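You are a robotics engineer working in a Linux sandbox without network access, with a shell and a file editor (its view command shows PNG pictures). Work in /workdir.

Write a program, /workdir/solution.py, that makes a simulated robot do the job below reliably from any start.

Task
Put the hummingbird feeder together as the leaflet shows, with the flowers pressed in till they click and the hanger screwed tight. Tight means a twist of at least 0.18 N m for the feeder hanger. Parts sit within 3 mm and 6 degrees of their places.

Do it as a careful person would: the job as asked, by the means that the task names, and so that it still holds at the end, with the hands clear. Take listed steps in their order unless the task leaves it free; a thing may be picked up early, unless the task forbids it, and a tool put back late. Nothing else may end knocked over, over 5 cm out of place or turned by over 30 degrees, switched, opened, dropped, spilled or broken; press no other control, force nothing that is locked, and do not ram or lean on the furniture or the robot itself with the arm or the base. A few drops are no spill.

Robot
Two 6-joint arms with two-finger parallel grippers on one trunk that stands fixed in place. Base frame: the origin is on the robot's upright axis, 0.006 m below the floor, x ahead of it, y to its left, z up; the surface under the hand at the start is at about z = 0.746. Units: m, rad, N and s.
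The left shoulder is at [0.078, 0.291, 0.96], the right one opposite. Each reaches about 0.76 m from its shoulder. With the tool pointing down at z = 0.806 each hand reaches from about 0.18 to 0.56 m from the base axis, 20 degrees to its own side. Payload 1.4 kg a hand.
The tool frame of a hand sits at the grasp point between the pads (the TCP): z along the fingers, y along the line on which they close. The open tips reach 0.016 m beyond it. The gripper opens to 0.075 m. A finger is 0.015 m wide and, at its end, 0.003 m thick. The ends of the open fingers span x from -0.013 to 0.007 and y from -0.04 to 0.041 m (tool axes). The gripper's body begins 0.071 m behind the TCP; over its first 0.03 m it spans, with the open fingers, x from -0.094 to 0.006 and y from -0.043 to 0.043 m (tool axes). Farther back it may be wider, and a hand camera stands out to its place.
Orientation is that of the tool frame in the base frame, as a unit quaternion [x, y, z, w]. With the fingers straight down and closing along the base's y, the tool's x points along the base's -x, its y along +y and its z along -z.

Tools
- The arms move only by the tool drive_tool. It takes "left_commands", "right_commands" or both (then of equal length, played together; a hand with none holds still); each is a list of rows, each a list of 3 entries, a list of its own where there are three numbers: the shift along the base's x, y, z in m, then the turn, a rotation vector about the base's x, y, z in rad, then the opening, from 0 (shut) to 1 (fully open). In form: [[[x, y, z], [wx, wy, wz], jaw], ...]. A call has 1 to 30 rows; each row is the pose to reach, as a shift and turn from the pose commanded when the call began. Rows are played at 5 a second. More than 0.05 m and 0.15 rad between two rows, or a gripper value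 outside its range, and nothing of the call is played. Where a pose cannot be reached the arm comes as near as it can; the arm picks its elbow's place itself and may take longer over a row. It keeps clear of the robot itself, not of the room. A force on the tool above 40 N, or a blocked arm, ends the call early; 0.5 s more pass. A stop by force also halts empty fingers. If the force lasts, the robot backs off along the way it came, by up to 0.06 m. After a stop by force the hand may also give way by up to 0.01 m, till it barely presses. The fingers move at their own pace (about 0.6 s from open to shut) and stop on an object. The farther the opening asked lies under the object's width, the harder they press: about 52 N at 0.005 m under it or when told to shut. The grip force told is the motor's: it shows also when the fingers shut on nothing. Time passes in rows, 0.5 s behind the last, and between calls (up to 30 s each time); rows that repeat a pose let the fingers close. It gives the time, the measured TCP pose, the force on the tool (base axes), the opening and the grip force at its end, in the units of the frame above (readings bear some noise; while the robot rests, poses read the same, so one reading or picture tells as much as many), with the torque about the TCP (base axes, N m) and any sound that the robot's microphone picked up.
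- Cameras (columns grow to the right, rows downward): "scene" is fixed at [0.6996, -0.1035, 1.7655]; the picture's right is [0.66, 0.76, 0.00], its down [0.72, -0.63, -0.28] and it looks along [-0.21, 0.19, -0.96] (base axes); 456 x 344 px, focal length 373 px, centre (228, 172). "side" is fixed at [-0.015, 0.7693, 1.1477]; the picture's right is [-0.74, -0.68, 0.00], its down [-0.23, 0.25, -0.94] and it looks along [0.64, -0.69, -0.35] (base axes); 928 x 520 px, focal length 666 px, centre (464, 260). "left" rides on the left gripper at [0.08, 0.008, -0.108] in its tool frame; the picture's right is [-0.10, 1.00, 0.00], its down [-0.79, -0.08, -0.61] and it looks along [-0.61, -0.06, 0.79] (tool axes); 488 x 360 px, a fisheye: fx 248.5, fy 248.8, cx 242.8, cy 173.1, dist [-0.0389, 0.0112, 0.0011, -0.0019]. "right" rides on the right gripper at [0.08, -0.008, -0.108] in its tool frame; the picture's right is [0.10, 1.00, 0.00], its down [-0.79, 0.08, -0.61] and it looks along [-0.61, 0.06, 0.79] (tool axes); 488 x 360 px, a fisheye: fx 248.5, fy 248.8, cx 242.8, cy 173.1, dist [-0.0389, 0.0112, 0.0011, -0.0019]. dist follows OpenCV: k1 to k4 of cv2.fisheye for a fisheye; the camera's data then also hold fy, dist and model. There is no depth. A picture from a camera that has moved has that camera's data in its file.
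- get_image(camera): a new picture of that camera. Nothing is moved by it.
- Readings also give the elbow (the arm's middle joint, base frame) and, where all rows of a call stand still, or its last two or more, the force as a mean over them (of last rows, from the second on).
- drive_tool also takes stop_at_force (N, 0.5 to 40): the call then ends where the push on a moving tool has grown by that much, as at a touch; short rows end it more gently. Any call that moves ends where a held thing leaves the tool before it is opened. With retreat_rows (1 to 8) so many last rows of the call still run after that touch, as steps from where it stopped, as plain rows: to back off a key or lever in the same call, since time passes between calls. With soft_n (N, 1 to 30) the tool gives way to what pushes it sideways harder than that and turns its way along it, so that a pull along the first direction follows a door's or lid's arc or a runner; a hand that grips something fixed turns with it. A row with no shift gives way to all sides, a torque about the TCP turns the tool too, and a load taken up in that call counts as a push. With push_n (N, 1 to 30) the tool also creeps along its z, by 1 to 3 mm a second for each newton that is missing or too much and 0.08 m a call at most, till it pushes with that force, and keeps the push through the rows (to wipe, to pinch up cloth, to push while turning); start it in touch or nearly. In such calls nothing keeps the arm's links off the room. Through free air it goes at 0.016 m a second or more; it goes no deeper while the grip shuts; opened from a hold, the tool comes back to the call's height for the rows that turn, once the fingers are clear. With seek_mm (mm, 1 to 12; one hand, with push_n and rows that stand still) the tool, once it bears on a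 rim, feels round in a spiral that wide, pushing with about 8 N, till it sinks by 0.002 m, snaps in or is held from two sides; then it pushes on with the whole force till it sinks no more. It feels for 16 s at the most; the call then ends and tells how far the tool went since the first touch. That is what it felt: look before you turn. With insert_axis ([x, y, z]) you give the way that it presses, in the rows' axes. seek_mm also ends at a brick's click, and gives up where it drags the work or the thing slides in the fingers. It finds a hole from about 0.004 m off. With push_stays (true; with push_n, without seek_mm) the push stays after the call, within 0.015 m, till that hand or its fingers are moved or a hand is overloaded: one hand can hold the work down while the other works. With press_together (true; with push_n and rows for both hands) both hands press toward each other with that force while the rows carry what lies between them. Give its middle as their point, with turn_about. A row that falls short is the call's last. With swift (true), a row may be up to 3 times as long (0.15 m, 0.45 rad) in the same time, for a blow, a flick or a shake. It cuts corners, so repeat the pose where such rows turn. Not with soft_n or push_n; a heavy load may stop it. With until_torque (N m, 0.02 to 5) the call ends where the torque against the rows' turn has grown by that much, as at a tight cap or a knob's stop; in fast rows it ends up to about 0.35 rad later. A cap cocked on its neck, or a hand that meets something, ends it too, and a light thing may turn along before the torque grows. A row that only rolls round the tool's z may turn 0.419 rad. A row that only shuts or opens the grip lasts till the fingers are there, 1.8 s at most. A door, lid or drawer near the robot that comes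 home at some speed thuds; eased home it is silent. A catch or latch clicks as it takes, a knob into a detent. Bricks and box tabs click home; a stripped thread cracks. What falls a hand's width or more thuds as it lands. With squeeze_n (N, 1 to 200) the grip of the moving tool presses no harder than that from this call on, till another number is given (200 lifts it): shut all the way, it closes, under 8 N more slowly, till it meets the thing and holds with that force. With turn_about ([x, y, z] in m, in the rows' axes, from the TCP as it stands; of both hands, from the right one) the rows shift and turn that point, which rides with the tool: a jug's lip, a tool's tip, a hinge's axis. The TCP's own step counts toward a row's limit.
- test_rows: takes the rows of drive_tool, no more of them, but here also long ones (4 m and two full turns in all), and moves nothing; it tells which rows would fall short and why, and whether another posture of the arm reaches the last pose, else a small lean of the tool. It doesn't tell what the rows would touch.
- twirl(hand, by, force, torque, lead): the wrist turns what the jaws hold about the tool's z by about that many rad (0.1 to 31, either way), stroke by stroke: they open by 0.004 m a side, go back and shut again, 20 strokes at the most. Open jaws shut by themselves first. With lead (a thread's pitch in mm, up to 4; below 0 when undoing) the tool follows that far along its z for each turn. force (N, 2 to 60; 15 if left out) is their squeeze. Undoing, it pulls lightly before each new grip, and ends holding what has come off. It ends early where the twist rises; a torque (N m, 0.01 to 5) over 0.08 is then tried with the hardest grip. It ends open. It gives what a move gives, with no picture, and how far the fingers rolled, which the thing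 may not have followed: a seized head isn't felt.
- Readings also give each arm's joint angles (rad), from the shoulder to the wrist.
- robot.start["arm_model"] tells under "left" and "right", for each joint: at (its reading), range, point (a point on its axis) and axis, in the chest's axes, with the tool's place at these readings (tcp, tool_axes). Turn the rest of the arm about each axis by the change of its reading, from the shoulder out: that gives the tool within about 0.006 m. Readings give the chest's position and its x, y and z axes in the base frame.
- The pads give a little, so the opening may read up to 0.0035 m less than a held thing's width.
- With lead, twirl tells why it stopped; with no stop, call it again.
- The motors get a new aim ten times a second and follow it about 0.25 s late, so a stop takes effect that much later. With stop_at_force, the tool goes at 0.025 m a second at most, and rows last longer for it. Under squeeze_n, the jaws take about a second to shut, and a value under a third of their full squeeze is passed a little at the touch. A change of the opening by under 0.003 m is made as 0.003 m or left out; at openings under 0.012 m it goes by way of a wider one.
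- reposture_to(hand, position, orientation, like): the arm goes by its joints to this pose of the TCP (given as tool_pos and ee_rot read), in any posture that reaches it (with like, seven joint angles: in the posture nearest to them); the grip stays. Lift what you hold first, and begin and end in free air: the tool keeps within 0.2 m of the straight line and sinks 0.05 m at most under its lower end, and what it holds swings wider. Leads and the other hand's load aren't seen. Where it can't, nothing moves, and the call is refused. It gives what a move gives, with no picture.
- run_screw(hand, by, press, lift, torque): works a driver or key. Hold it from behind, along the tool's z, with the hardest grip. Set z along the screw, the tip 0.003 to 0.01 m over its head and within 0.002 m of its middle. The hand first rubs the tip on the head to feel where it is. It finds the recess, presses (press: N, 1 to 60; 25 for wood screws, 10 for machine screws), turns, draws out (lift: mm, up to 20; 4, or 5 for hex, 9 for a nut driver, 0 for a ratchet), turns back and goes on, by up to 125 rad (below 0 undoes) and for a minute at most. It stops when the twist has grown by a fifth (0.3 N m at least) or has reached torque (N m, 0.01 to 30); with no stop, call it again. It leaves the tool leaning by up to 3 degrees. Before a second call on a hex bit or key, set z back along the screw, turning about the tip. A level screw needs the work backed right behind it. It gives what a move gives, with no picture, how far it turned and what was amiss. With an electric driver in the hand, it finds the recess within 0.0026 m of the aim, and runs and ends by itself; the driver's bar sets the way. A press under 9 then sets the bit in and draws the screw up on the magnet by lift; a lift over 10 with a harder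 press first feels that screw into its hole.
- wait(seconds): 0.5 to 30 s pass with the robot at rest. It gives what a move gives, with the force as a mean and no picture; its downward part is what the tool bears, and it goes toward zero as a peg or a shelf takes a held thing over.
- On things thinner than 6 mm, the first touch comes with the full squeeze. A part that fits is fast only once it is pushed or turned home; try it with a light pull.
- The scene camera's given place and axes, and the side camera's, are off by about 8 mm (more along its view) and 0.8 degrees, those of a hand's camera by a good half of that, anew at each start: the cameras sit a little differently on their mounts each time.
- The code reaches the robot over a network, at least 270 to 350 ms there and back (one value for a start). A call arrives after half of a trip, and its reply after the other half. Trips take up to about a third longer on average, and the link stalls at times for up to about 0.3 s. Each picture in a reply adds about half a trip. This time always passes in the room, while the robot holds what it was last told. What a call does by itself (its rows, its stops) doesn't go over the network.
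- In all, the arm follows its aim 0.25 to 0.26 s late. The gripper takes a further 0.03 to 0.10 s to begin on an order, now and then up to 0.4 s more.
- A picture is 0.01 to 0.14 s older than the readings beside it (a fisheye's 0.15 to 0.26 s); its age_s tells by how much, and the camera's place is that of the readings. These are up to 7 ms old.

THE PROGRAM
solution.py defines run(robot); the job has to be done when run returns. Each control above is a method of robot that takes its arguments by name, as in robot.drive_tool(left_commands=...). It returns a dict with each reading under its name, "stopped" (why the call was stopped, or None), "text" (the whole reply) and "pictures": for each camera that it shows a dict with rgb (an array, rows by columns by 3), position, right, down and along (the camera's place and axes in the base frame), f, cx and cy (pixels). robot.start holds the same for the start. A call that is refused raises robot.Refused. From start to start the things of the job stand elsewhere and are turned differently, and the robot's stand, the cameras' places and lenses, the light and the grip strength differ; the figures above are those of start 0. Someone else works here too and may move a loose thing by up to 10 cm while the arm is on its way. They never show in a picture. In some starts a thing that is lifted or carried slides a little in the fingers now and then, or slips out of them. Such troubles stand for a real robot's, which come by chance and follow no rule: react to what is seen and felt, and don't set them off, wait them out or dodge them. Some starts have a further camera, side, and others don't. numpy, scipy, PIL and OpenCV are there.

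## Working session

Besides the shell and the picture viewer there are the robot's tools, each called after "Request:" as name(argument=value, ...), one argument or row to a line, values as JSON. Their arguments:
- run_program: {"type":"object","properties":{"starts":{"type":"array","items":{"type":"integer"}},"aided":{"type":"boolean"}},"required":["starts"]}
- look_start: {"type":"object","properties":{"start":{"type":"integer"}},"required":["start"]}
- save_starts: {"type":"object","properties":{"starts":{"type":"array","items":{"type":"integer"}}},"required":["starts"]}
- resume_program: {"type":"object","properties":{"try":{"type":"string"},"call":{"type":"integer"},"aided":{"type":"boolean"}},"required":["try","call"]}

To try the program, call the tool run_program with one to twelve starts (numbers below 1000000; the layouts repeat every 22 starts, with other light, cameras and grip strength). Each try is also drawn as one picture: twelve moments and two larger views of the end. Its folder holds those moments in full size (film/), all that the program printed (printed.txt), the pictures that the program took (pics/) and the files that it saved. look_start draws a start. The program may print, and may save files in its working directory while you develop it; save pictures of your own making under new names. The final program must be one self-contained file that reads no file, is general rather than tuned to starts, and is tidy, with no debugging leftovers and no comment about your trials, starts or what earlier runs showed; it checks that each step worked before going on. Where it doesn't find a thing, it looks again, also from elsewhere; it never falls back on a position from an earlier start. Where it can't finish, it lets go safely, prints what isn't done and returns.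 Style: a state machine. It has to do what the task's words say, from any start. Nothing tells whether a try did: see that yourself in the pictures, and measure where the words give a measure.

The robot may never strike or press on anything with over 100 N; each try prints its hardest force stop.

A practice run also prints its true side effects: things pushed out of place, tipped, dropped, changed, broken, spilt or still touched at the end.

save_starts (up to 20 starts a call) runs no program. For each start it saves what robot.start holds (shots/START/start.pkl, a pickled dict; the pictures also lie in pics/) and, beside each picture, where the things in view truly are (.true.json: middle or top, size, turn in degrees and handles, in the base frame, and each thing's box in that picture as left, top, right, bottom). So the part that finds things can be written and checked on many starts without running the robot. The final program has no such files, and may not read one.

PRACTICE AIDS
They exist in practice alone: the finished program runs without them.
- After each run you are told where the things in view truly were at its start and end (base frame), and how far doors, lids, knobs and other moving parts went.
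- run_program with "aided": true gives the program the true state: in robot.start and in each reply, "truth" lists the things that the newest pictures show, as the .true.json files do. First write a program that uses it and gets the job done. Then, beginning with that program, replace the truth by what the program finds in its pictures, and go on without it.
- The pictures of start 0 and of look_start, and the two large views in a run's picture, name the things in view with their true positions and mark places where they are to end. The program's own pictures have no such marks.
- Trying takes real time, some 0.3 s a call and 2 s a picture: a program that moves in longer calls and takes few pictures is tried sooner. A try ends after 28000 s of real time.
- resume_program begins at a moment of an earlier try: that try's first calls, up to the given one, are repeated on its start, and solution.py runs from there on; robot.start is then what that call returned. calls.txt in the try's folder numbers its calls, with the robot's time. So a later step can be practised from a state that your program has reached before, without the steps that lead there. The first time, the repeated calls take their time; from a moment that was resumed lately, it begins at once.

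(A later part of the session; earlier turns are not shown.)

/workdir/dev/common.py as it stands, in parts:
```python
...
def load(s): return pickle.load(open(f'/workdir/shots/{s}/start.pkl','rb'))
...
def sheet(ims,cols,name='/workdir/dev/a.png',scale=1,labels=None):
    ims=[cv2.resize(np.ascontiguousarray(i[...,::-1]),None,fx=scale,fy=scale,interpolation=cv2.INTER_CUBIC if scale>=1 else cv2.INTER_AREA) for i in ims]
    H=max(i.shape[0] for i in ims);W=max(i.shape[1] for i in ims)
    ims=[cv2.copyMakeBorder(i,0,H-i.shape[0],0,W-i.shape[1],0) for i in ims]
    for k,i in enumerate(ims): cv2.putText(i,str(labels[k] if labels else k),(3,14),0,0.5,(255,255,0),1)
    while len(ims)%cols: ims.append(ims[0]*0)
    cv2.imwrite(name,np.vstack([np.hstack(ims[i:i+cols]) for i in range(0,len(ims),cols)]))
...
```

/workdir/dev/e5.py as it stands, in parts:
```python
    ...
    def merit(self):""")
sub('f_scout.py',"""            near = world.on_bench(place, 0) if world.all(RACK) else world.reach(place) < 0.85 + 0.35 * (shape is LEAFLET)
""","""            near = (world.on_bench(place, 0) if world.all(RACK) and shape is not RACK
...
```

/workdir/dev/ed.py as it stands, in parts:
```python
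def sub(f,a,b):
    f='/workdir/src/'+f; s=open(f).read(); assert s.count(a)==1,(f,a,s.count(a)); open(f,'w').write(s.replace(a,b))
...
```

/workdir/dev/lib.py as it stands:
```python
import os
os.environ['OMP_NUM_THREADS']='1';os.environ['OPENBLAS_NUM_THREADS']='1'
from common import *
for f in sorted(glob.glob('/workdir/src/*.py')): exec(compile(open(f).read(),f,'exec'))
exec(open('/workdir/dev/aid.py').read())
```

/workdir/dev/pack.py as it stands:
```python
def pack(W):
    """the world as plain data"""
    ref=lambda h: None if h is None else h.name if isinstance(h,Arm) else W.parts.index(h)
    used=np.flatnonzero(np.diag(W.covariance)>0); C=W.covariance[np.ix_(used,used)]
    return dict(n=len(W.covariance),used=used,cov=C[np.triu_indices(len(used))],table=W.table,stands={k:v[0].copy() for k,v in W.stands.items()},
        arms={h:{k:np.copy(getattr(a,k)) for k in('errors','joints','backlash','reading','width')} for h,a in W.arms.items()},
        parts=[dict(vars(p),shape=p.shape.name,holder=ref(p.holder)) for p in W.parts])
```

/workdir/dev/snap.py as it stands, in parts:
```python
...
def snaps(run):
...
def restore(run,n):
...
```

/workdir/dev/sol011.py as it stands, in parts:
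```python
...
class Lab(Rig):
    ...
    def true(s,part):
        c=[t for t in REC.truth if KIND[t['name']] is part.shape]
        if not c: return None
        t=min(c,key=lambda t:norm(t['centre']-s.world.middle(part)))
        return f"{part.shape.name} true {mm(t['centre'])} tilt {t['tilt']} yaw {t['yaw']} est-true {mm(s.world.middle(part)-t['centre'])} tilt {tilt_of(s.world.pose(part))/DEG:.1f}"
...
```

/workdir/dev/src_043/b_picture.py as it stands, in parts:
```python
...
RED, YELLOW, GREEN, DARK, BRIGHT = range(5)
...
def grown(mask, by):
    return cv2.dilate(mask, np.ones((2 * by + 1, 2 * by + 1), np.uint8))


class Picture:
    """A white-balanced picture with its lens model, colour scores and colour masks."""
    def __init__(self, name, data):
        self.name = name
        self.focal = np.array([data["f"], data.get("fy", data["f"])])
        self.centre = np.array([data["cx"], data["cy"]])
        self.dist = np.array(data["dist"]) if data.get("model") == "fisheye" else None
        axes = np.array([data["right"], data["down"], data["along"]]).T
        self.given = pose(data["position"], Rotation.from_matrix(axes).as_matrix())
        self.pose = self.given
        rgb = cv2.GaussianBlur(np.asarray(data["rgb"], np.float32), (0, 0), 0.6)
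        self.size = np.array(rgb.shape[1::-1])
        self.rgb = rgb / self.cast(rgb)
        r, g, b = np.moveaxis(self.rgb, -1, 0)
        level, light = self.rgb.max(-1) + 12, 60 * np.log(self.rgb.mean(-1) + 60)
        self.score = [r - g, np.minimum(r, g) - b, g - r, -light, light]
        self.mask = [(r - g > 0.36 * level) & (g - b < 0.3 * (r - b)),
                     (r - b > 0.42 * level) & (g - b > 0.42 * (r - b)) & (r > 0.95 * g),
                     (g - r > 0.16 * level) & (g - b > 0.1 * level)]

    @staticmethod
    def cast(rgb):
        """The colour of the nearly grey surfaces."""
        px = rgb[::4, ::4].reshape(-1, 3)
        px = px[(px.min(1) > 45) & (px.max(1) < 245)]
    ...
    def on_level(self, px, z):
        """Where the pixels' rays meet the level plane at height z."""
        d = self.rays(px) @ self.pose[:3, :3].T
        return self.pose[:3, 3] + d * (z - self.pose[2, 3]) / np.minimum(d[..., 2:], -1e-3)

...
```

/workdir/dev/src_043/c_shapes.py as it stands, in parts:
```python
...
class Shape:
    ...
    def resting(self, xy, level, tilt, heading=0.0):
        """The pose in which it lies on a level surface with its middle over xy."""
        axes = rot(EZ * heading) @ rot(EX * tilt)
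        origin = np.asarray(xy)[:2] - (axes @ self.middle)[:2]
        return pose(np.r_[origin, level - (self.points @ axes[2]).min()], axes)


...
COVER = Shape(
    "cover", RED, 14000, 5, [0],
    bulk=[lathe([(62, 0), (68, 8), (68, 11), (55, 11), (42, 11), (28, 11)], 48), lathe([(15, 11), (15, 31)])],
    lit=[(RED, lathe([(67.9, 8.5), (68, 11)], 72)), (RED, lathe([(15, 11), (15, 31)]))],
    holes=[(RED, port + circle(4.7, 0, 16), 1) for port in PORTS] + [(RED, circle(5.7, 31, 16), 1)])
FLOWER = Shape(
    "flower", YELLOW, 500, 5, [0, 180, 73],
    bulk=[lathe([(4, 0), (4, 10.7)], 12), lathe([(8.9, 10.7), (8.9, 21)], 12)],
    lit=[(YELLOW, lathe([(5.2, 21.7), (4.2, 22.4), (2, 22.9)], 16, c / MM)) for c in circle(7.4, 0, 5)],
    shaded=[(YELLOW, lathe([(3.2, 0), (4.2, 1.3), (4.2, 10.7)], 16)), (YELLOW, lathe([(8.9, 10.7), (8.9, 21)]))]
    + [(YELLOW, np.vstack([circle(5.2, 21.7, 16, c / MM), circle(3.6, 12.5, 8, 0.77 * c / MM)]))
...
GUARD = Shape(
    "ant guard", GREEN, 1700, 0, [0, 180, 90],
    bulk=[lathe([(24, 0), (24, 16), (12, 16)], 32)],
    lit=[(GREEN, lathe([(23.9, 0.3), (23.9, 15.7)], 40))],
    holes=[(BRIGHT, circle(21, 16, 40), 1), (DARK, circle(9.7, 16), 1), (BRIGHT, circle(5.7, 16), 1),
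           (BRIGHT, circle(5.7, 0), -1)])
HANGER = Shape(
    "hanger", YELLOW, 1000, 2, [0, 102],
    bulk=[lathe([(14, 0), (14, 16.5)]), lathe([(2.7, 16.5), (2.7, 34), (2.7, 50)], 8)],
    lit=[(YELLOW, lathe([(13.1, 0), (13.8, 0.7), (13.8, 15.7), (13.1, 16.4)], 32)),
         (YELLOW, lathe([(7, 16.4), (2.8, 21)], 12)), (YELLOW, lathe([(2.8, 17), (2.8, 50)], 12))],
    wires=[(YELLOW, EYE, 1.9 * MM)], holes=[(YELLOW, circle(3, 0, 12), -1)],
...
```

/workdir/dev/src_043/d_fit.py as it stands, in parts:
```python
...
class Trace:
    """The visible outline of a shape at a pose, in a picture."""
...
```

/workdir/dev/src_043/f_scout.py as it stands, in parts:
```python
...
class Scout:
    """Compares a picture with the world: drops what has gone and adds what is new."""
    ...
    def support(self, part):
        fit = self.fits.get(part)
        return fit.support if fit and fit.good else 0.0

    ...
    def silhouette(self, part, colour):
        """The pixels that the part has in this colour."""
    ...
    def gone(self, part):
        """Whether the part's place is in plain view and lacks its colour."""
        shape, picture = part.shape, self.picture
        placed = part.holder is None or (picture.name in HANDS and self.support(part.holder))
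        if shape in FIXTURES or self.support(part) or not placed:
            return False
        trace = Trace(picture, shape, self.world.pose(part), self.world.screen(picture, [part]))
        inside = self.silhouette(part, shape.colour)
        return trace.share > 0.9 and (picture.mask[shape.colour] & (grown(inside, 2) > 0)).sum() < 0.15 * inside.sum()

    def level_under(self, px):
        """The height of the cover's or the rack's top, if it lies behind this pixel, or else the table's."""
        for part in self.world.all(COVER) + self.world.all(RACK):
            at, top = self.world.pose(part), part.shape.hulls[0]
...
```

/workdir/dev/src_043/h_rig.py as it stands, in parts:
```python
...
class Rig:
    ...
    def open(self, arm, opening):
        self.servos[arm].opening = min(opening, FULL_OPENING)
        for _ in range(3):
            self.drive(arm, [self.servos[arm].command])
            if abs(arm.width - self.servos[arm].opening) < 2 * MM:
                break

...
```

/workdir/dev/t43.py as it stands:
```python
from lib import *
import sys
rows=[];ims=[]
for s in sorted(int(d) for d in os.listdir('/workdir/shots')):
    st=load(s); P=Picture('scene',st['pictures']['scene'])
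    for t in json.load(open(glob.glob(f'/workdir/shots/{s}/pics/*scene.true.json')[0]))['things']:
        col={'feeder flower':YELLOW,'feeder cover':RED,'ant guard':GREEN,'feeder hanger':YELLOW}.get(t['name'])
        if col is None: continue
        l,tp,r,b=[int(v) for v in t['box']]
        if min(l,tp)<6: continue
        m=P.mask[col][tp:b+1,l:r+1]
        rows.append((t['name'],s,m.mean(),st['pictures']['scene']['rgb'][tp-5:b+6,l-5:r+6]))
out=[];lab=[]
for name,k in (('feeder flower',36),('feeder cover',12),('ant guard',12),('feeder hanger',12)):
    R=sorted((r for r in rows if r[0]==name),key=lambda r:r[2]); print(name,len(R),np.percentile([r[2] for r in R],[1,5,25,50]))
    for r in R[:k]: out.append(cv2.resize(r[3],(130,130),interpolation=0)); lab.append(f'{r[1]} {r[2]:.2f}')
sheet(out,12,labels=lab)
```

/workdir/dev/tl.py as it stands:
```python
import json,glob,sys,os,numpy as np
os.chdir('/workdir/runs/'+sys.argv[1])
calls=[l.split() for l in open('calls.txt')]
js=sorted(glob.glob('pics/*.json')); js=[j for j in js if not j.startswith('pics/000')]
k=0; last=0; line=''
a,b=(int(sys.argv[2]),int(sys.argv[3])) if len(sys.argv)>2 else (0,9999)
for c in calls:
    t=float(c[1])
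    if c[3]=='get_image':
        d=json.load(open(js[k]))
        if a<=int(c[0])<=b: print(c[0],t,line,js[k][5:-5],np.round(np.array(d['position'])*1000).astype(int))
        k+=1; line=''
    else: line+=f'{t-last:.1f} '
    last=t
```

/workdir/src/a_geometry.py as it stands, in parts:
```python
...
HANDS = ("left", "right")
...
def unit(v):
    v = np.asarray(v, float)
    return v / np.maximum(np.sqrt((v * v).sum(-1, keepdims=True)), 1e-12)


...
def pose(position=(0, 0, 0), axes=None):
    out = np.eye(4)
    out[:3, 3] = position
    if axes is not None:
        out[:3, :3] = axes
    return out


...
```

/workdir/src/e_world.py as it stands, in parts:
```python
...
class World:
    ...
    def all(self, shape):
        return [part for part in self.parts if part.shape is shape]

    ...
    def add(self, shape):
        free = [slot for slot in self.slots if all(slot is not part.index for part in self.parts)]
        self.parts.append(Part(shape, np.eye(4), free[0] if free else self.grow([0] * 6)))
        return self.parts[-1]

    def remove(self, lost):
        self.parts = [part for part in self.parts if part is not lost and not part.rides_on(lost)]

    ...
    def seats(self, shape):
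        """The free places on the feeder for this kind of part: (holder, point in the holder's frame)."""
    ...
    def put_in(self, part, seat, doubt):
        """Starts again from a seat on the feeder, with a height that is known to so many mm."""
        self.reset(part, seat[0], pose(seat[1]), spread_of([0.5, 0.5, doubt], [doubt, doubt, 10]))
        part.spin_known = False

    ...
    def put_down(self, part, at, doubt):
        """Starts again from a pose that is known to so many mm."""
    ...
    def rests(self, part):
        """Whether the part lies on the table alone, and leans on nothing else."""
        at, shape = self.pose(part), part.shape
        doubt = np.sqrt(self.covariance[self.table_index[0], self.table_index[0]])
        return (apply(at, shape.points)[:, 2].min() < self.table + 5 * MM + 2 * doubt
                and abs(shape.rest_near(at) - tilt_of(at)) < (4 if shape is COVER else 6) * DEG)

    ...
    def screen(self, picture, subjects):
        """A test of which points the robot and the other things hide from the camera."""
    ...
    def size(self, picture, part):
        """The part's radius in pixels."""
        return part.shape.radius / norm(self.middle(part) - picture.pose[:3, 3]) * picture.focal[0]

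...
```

View /workdir/dev/a.png

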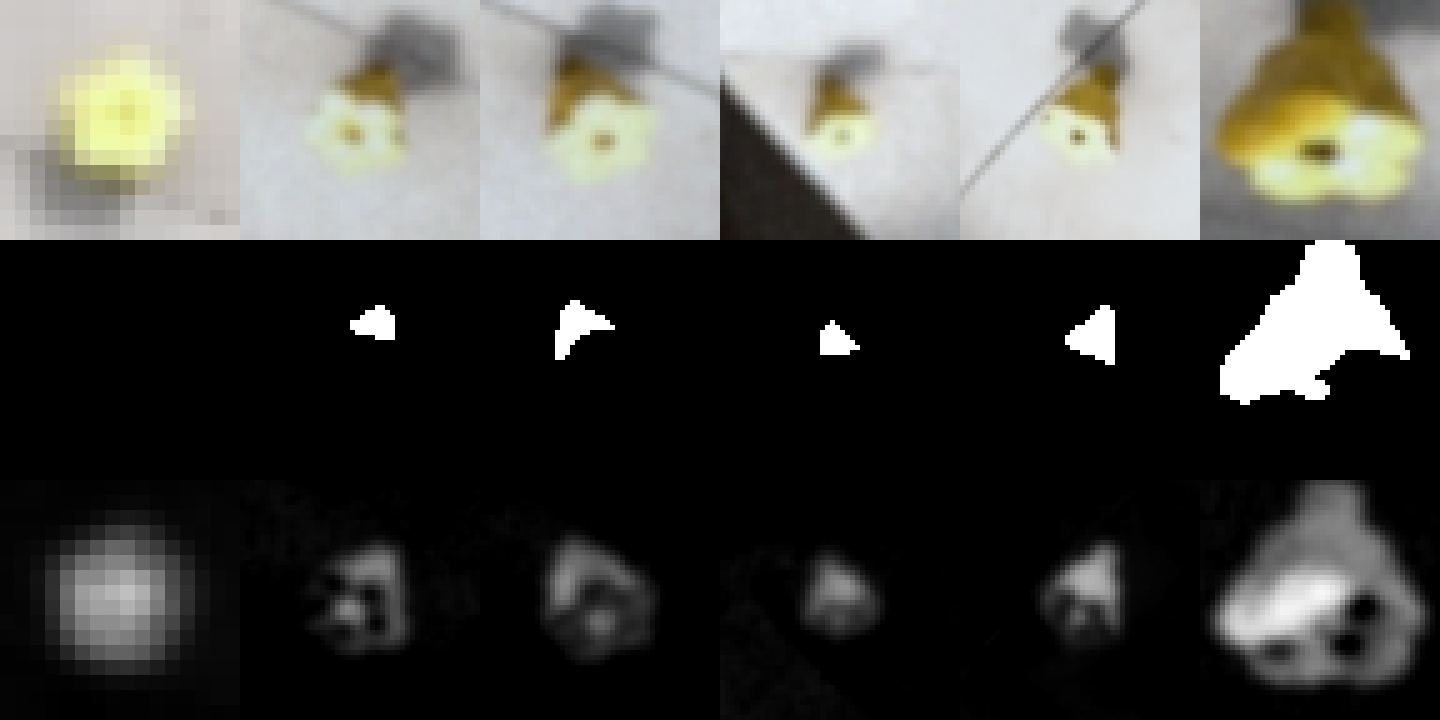

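Request:
save_starts(
  starts=[7019,20001,20002,20003,20004,20005,20006,20007,20008,20009,20010,20011,20012,20013,20014,20015,20016,20017,20018,20019],
)

```text
shots/7019: start.pkl, pics/000_scene.true.json, pics/000_right.true.json, pics/000_left.true.json, pics/000_side.true.json
shots/20001: start.pkl, pics/000_scene.true.json, pics/000_right.true.json, pics/000_left.true.json, pics/000_side.true.json
shots/20002: start.pkl, pics/000_scene.true.json, pics/000_right.true.json, pics/000_left.true.json, pics/000_side.true.json
shots/20003: start.pkl, pics/000_scene.true.json, pics/000_right.true.json, pics/000_left.true.json, pics/000_side.true.json
shots/20004: start.pkl, pics/000_scene.true.json, pics/000_right.true.json, pics/000_left.true.json, pics/000_side.true.json
shots/20005: start.pkl, pics/000_scene.true.json, pics/000_right.true.json, pics/000_left.true.json, pics/000_side.true.json
shots/20006: start.pkl, pics/000_scene.true.json, pics/000_right.true.json, pics/000_left.true.json, pics/000_side.true.json
shots/20007: start.pkl, pics/000_scene.true.json, pics/000_right.true.json, pics/000_left.true.json, pics/000_side.true.json
shots/20008: start.pkl, pics/000_scene.true.json, pics/000_right.true.json, pics/000_left.true.json, pics/000_side.true.json
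shots/20009: start.pkl, pics/000_scene.true.json, pics/000_right.true.json, pics/000_left.true.json, pics/000_side.true.json
shots/20010: start.pkl, pics/000_scene.true.json, pics/000_right.true.json, pics/000_left.true.json, pics/000_side.true.json
shots/20011: start.pkl, pics/000_scene.true.json, pics/000_right.true.json, pics/000_left.true.json, pics/000_side.true.json
shots/20012: start.pkl, pics/000_scene.true.json, pics/000_right.true.json, pics/000_left.true.json, pics/000_side.true.json
shots/20013: start.pkl, pics/000_scene.true.json, pics/000_right.true.json, pics/000_left.true.json, pics/000_side.true.json
shots/20014: start.pkl, pics/000_scene.true.json, pics/000_right.true.json, pics/000_left.true.json, pics/000_side.true.json
shots/20015: start.pkl, pics/000_scene.true.json, pics/000_right.true.json, pics/000_left.true.json, pics/000_side.true.json
shots/20016: start.pkl, pics/000_scene.true.json, pics/000_right.true.json, pics/000_left.true.json, pics/000_side.true.json
shots/20017: start.pkl, pics/000_scene.true.json, pics/000_right.true.json, pics/000_left.true.json, pics/000_side.true.json
shots/20018: start.pkl, pics/000_scene.true.json, pics/000_right.true.json, pics/000_left.true.json, pics/000_side.true.json
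shots/20019: start.pkl, pics/000_scene.true.json, pics/000_right.true.json, pics/000_left.true.json, pics/000_side.true.json
```

Request:
save_starts(
  starts=[20020,20021,20022,20023,20024,20025,20026,20027,20028,20029,20030,20031,20032,20033,20034,20035,20036,20037,20038,20039],
)

```text
shots/20020: start.pkl, pics/000_scene.true.json, pics/000_right.true.json, pics/000_left.true.json, pics/000_side.true.json
shots/20021: start.pkl, pics/000_scene.true.json, pics/000_right.true.json, pics/000_left.true.json, pics/000_side.true.json
shots/20022: start.pkl, pics/000_scene.true.json, pics/000_right.true.json, pics/000_left.true.json, pics/000_side.true.json
shots/20023: start.pkl, pics/000_scene.true.json, pics/000_right.true.json, pics/000_left.true.json, pics/000_side.true.json
shots/20024: start.pkl, pics/000_scene.true.json, pics/000_right.true.json, pics/000_left.true.json, pics/000_side.true.json
shots/20025: start.pkl, pics/000_scene.true.json, pics/000_right.true.json, pics/000_left.true.json, pics/000_side.true.json
shots/20026: start.pkl, pics/000_scene.true.json, pics/000_right.true.json, pics/000_left.true.json, pics/000_side.true.json
shots/20027: start.pkl, pics/000_scene.true.json, pics/000_right.true.json, pics/000_left.true.json, pics/000_side.true.json
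shots/20028: start.pkl, pics/000_scene.true.json, pics/000_right.true.json, pics/000_left.true.json, pics/000_side.true.json
shots/20029: start.pkl, pics/000_scene.true.json, pics/000_right.true.json, pics/000_left.true.json, pics/000_side.true.json
shots/20030: start.pkl, pics/000_scene.true.json, pics/000_right.true.json, pics/000_left.true.json, pics/000_side.true.json
shots/20031: start.pkl, pics/000_scene.true.json, pics/000_right.true.json, pics/000_left.true.json, pics/000_side.true.json
shots/20032: start.pkl, pics/000_scene.true.json, pics/000_right.true.json, pics/000_left.true.json, pics/000_side.true.json
shots/20033: start.pkl, pics/000_scene.true.json, pics/000_right.true.json, pics/000_left.true.json, pics/000_side.true.json
shots/20034: start.pkl, pics/000_scene.true.json, pics/000_right.true.json, pics/000_left.true.json, pics/000_side.true.json
shots/20035: start.pkl, pics/000_scene.true.json, pics/000_right.true.json, pics/000_left.true.json, pics/000_side.true.json
shots/20036: start.pkl, pics/000_scene.true.json, pics/000_right.true.json, pics/000_left.true.json, pics/000_side.true.json
shots/20037: start.pkl, pics/000_scene.true.json, pics/000_right.true.json, pics/000_left.true.json, pics/000_side.true.json
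shots/20038: start.pkl, pics/000_scene.true.json, pics/000_right.true.json, pics/000_left.true.json, pics/000_side.true.json
shots/20039: start.pkl, pics/000_scene.true.json, pics/000_right.true.json, pics/000_left.true.json, pics/000_side.true.json
```

```bash
cd /workdir/dev; sed -i "s/if col is None: continue/if col is None or 'box' not in t: continue/" t43.py; python3 t43.py
```

```text
feeder flower 1052 [0.0108 0.3219 0.45   0.5139]
feeder cover 220 [0.0796 0.3398 0.6673 0.7323]
ant guard 218 [0.0013 0.1127 0.5754 0.645 ]
feeder hanger 220 [0.0043 0.0749 0.1059 0.1327]
```

View /workdir/dev/a.png

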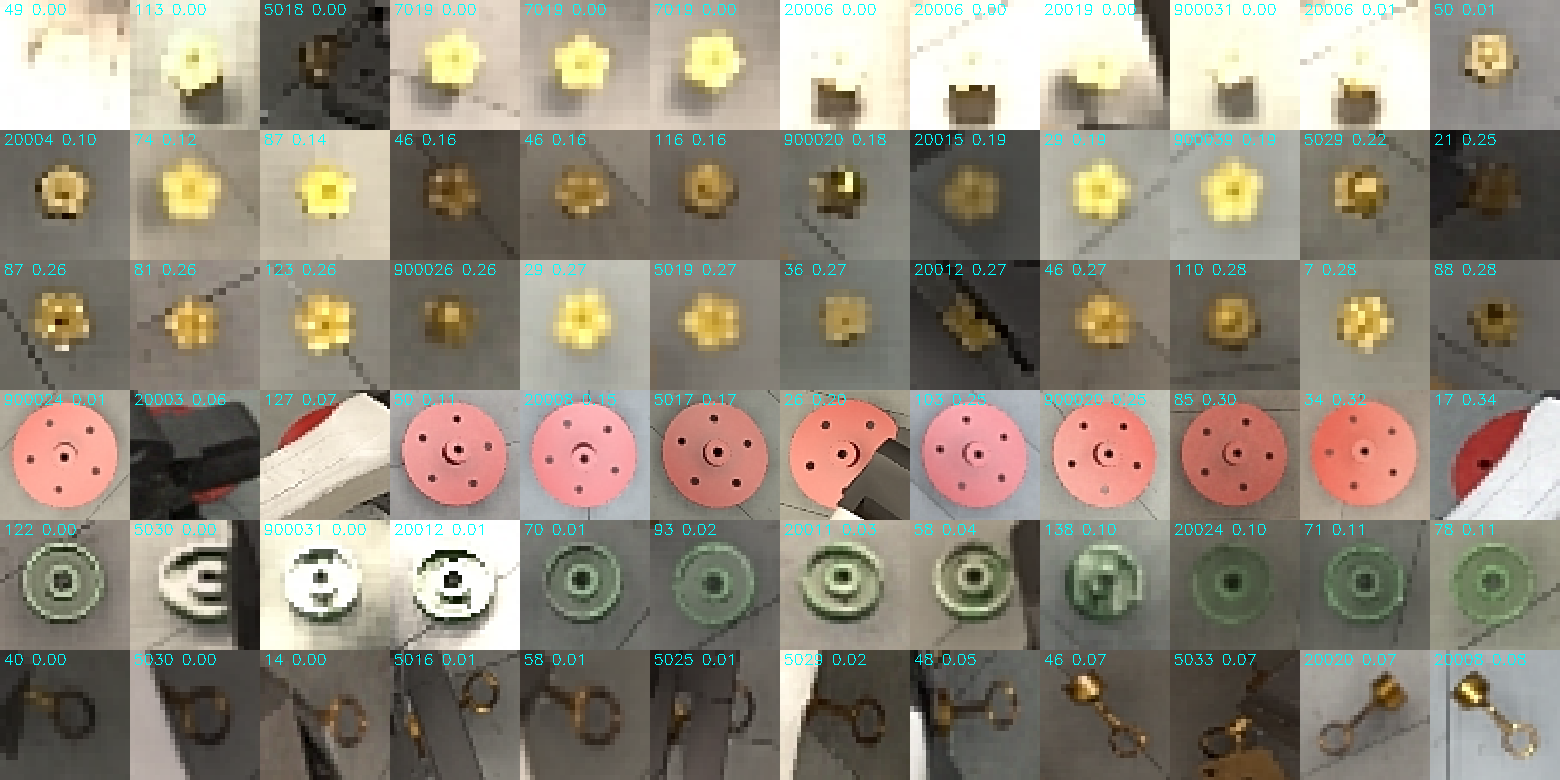

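```bash
cd /workdir/dev; cat > t44.py <<'E'
from snap import *
def pale(P):
    r,g,b=np.moveaxis(P.rgb,-1,0)
    tint=cv2.morphologyEx(g-b,cv2.MORPH_TOPHAT,np.ones((45,45),np.uint8))
    return (g>190)&(g>0.96*r)&(tint>22)&(r-b>12)
def over(P):
    im=np.clip(P.rgb,0,255).astype(np.uint8); im[pale(P)&~P.mask[YELLOW]]=(255,0,255); return im
if __name__=='__main__':
    R=[]
    for s in sorted(int(d) for d in os.listdir('/workdir/shots')):
        st=load(s)
        for c in ('scene','left','right'):
            P=Picture(c,st['pictures'][c]); m=pale(P)&(grown(P.mask[YELLOW].astype(np.uint8),3)==0)
            R.append((m.sum(),s,c,P))
    R.sort(key=lambda r:-r[0]); print([(int(r[0]),r[1],r[2][0]) for r in R[:40]])
    ims=[over(r[3]) for r in R[:12]]; lab=[f'{r[1]} {r[2]}' for r in R[:12]]
    for n in (276,304,306,284): ims.append(over(restore('044_start7019',n)[1])); lab.append(n)
    sheet(ims,4,labels=lab,scale=.9)
E
python3 t44.py
```

```text
bash: 16741 Killed                     python3 t44.py
```

View /workdir/dev/a.png

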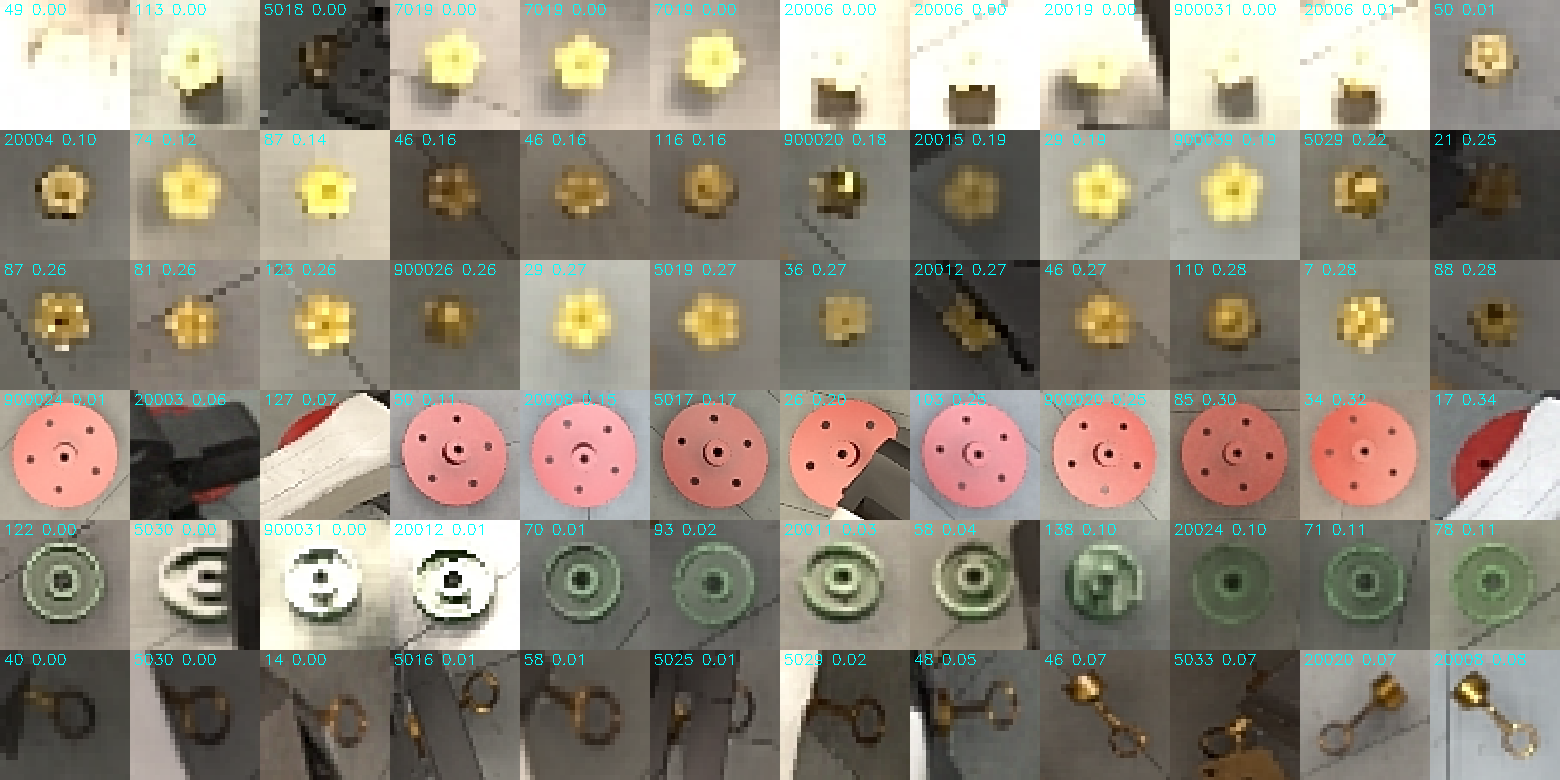

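```bash
cd /workdir/dev; sed -i 's/R.append((m.sum(),s,c,P))/R.append((m.sum(),s,c))/; s/ims=\[over(r\[3\]) for/ims=[over(Picture(r[2],load(r[1])["pictures"][r[2]])) for/' t44.py; python3 t44.py
```

```text
[(606, 64, 'l'), (594, 29, 'r'), (326, 108, 'r'), (302, 20018, 'r'), (287, 900020, 'r'), (284, 66, 's'), (244, 98, 's'), (224, 900024, 'r'), (214, 20012, 'l'), (211, 20012, 'r'), (209, 14, 'r'), (197, 20012, 's'), (189, 26, 'r'), (176, 20018, 'l'), (171, 7, 'r'), (170, 58, 'r'), (167, 81, 'l'), (166, 6, 's'), (164, 900039, 'l'), (163, 5020, 'r'), (157, 7019, 's'), (153, 127, 'l'), (141, 94, 's'), (134, 49, 'r'), (134, 20024, 'l'), (133, 5032, 'r'), (133, 20017, 'l'), (131, 35, 'r'), (128, 7019, 'r'), (124, 4, 'r'), (122, 5029, 'r'), (120, 29, 'l'), (112, 117, 'l'), (97, 20039, 'l'), (92, 20, 'r'), (92, 20008, 'r'), (91, 108, 'l'), (91, 900039, 'r'), (87, 7019, 'l'), (84, 20024, 's')]
```

View /workdir/dev/a.png

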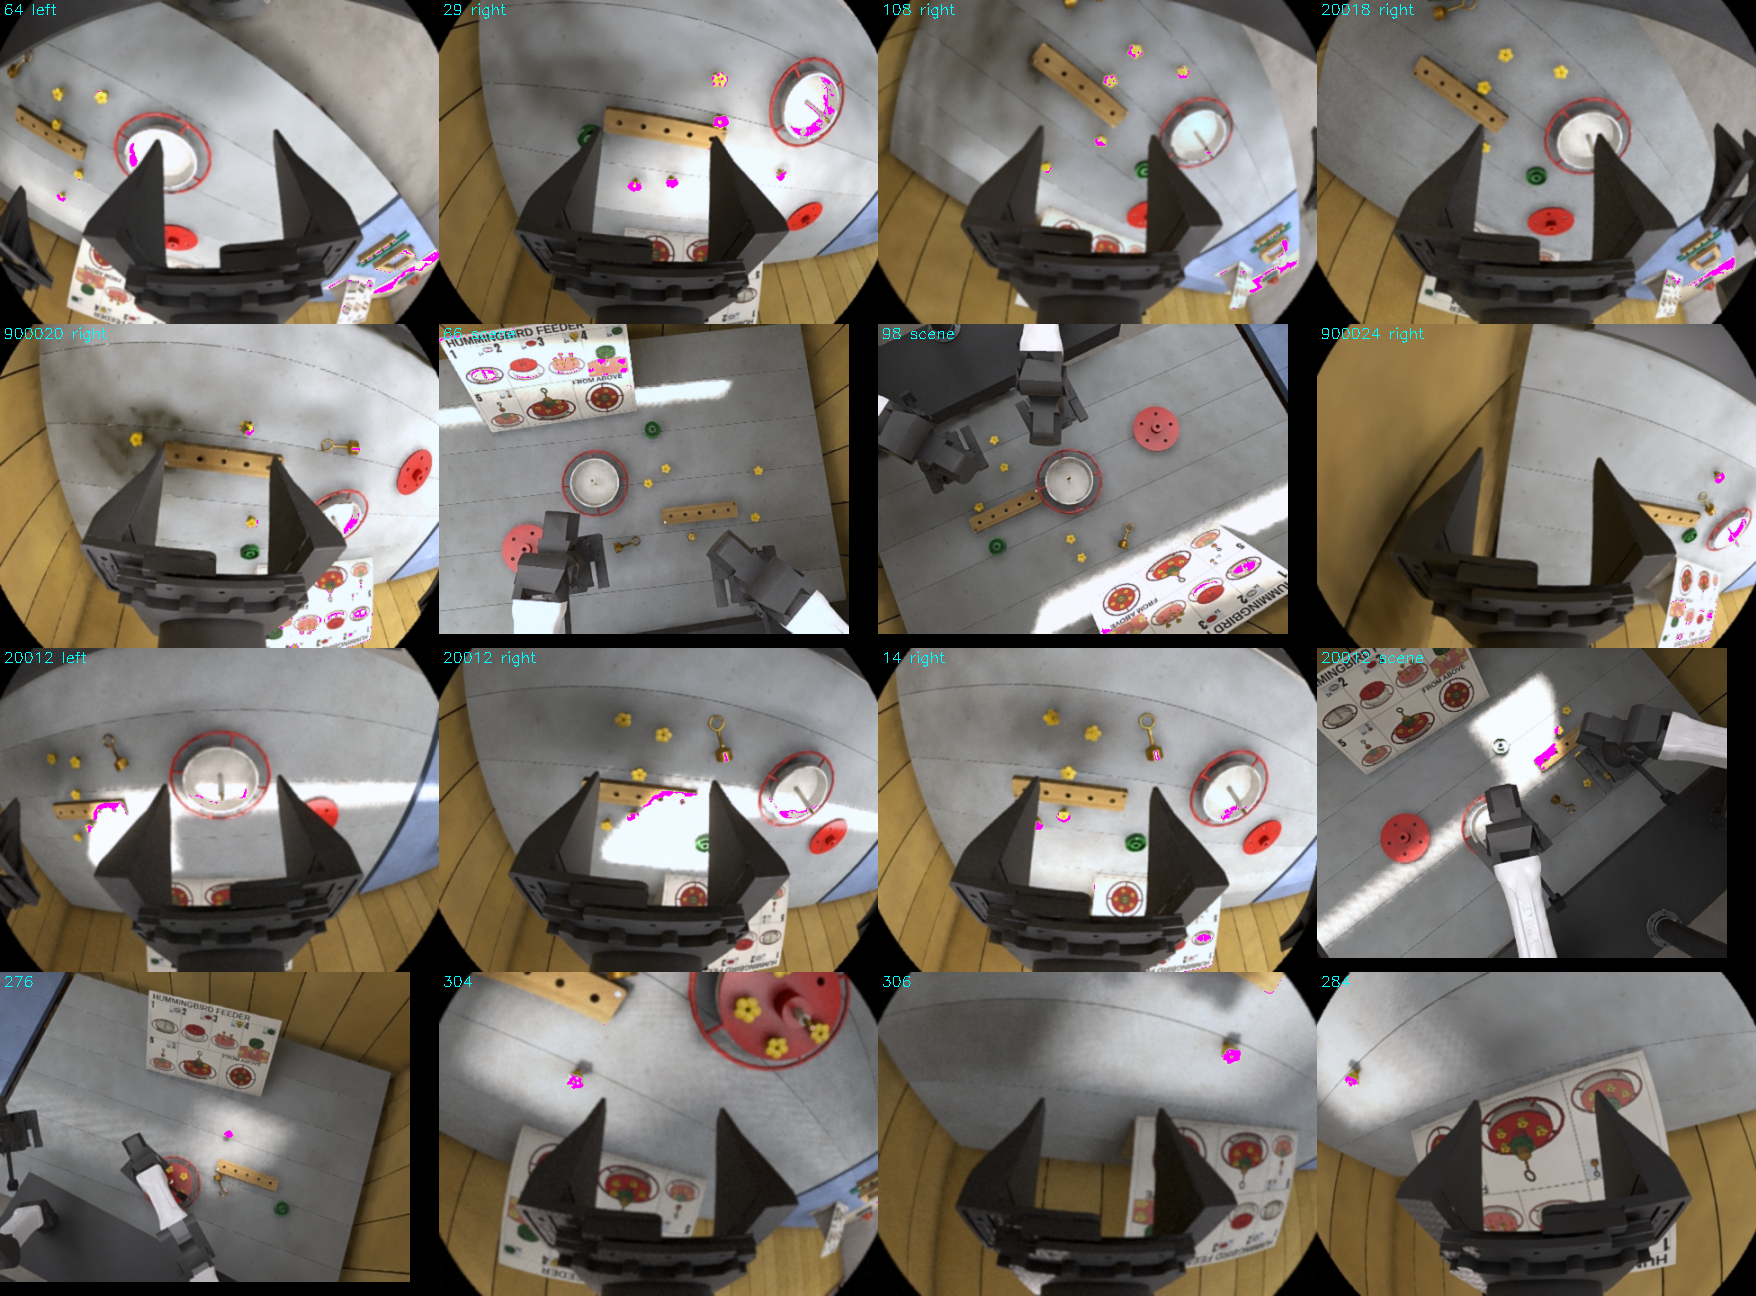

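```bash
cd /workdir/dev; cat > e.py <<'E'
from ed import *
sub('b_picture.py','''                     (g - r > 0.16 * level) & (g - b > 0.1 * level)]
''','''                     (g - r > 0.16 * level) & (g - b > 0.1 * level)]
        # Strong light leaves of yellow only a pale tint, and glare leaves no colour at all.
        tint = cv2.morphologyEx(g - b, cv2.MORPH_TOPHAT, np.ones((45, 45), np.uint8))
        self.mask[YELLOW] |= (g > 190) & (g > 0.96 * r) & (r - b > 12) & (tint > 22)
        self.glare = self.rgb.mean(-1) > 225
''')
E
python3 e.py; cat > t45.py <<'E'
from lib import *
import sys
rng=np.random.default_rng(0)
rows=[]
def measures(P,col,c,ax):
    inside=np.zeros(P.size[::-1],np.uint8); cv2.ellipse(inside,tuple(int(v) for v in c),tuple(int(v) for v in ax),0,0,360,1,-1)
    near=grown(inside,2)>0; n=max(inside.sum(),1)
    sc=P.score[col]; base=np.median(sc[grown(inside,8)>0]) if near.any() else 0
    return P.mask[col][near].sum()/n,(P.mask[col]|P.glare)[near].sum()/n,[(P.mask[col]|P.glare|(sc>base+k))[near].sum()/n for k in (6,8,12)]
for s in sorted(int(d) for d in os.listdir('/workdir/shots')):
    st=load(s); P=Picture('scene',st['pictures']['scene'])
    for t in json.load(open(glob.glob(f'/workdir/shots/{s}/pics/*scene.true.json')[0]))['things']:
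        col={'feeder flower':YELLOW,'ant guard':GREEN}.get(t['name'])
        if col is None or 'box' not in t: continue
        l,tp,r,b=t['box']; c=np.array([l+r,tp+b])/2; ax=np.array([r-l,b-tp])/2
        a=measures(P,col,c,ax); o=measures(P,col,c+unit(rng.normal(size=2))*26,ax)
        rows.append((col,s,a[0],a[1],*a[2],o[0],o[1],*o[2]))
R=np.array(rows)
for col in (YELLOW,GREEN):
    Q=R[R[:,0]==col]; print(col,len(Q),'false gone',(Q[:,2:7]<.15).sum(0),'true gone',(Q[:,7:]<.15).sum(0))
    for k in range(2,7): print('  ',k,Q[Q[:,k]<.15,1].astype(int))
E
python3 t45.py
```

```text
1 1052 false gone [7 3 0 0 0] true gone [915 904 847 859 875]
   2 [   49    50  5018 20004 20006 20006 20006]
   3 [   50  5018 20004]
   4 []
   5 []
   6 []
2 218 false gone [11  9  0  1  1] true gone [218 212 203 205 207]
   2 [    58     70     71     93    122    138   5030  20011  20012  20024 900031]
   3 [   58    70    71    93   122   138  5030 20011 20024]
   4 []
   5 [5030]
   6 [5030]
```

```bash
cd /workdir/dev; cat > e.py <<'E'
from ed import *
sub('f_scout.py','''        """Whether the part's place is in plain view and lacks its colour."""''','''        """Whether the part's place is in plain view, free of glare and without even a tinge of its colour."""''')
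sub('f_scout.py','''        trace = Trace(picture, shape, self.world.pose(part), self.world.screen(picture, [part]))
        inside = self.silhouette(part, shape.colour)
        return trace.share > 0.9 and (picture.mask[shape.colour] & (grown(inside, 2) > 0)).sum() < 0.15 * inside.sum()
''','''        trace = Trace(picture, shape, self.world.pose(part), self.world.screen(picture, [part]))
        inside, score = self.silhouette(part, shape.colour), picture.score[shape.colour]
        if trace.share < 0.9 or not inside.any():
            return False
        signs = picture.mask[shape.colour] | picture.glare | (score > np.median(score[grown(inside, 8) > 0]) + 7)
        return signs[grown(inside, 2) > 0].sum() < 0.15 * inside.sum()
''')
E
python3 e.py; cat > t46.py <<'E'
# gone() on fake parts in hand pictures: old against new
from snap import *
import sys
rng=np.random.default_rng(0)
def old(self,part):
    shape, picture = part.shape, self.picture
    trace = Trace(picture, shape, self.world.pose(part), self.world.screen(picture, [part]))
    inside = self.silhouette(part, shape.colour)
    return trace.share > 0.9 and (picture.mask[shape.colour] & (grown(inside, 2) > 0)).sum() < 0.15 * inside.sum()
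for run in sys.argv[1:]:
    S,L=snaps(run); out={}
    for n in sorted(S)[10::6]:
        if L[n][1].get('camera') not in HANDS: continue
        J,P=restore(run,n); W=J.world; sc=Scout(W,P)
        for seat in W.seats(FLOWER):
            if sc.support(seat[0]):
                p=W.add(FLOWER); W.put_in(p,seat,2); out.setdefault('port',[]).append((old(sc,p),sc.gone(p))); W.remove(p)
        for shape in (FLOWER,GUARD,HANGER,COVER):
            for k in range(3):
                at=P.on_level(np.array([rng.uniform(60,430),rng.uniform(20,170)]),W.table)
                p=W.add(shape); W.put_down(p,shape.resting(at,W.table,shape.rests[-1]*(shape is HANGER)),2); out.setdefault(shape.name,[]).append((old(sc,p),sc.gone(p))); W.remove(p)
    print(run,{k:np.sum(v,0).tolist() for k,v in out.items()})
E
for r in 042_start6028 042_start6030 042_start6036 044_start7019; do python3 t46.py $r & done; wait
```

```text
044_start7019 {'flower': [52, 48], 'ant guard': [44, 44], 'hanger': [45, 41], 'cover': [25, 23], 'port': [0, 0]}
042_start6030 {'flower': [37, 34], 'ant guard': [35, 34], 'hanger': [31, 30], 'cover': [11, 7], 'port': [1, 1]}
042_start6036 {'flower': [44, 44], 'ant guard': [35, 31], 'hanger': [28, 26], 'cover': [15, 12], 'port': [0, 0]}
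042_start6028 {'flower': [50, 47], 'ant guard': [35, 31], 'hanger': [25, 25], 'cover': [14, 13], 'port': [1, 1]}
```

```bash
cd /workdir/dev; for r in 7019 7020; do echo $r; python3 tl.py 043_start$r | awk '$3 ~ /_(left|right)/' ; done
```

```text
7019
2 3.3  002_left [ 185   71 1114]
3 8.9  003_right [ 273 -185 1070]
63 128.7  079_left [257 129 950]
87 171.0  107_left [251 123 951]
111 212.3  134_left [259 132 950]
572 1136.2  613_right [409   2 974]
7020
64 128.7  081_left [270  63 956]
65 129.4  082_left [270  63 956]
70 137.8  087_left [317 224 884]
283 526.2  321_right [ 362 -203  806]
```

```bash
cd /workdir/runs; python3 - <<'E'
import cv2,numpy as np
ims=[cv2.imread(f'043_start{s}/pics/{n}.png') for s,n in ((7019,'079_left'),(7019,'107_left'),(7019,'134_left'),(7020,'081_left'),(7020,'082_left'),(7020,'087_left'))]
cv2.imwrite('/workdir/dev/a.png',np.vstack([np.hstack(ims[:3]),np.hstack(ims[3:])]))
E
cd /workdir; diff -r src dev/src_043 | head -40
```

```text
diff -r src/b_picture.py dev/src_043/b_picture.py
41,44d40
<         # Strong light leaves of yellow only a pale tint, and glare leaves no colour at all.
<         tint = cv2.morphologyEx(g - b, cv2.MORPH_TOPHAT, np.ones((45, 45), np.uint8))
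<         self.mask[YELLOW] |= (g > 190) & (g > 0.96 * r) & (r - b > 12) & (tint > 22)
<         self.glare = self.rgb.mean(-1) > 225
diff -r src/f_scout.py dev/src_043/f_scout.py
40c40
<         """Whether the part's place is in plain view, free of glare and without even a tinge of its colour."""
---
>         """Whether the part's place is in plain view and lacks its colour."""
46,50c46,47
<         inside, score = self.silhouette(part, shape.colour), picture.score[shape.colour]
<         if trace.share < 0.9 or not inside.any():
<             return False
<         signs = picture.mask[shape.colour] | picture.glare | (score > np.median(score[grown(inside, 8) > 0]) + 7)
<         return signs[grown(inside, 2) > 0].sum() < 0.15 * inside.sum()
---
>         inside = self.silhouette(part, shape.colour)
>         return trace.share > 0.9 and (picture.mask[shape.colour] & (grown(inside, 2) > 0)).sum() < 0.15 * inside.sum()
```

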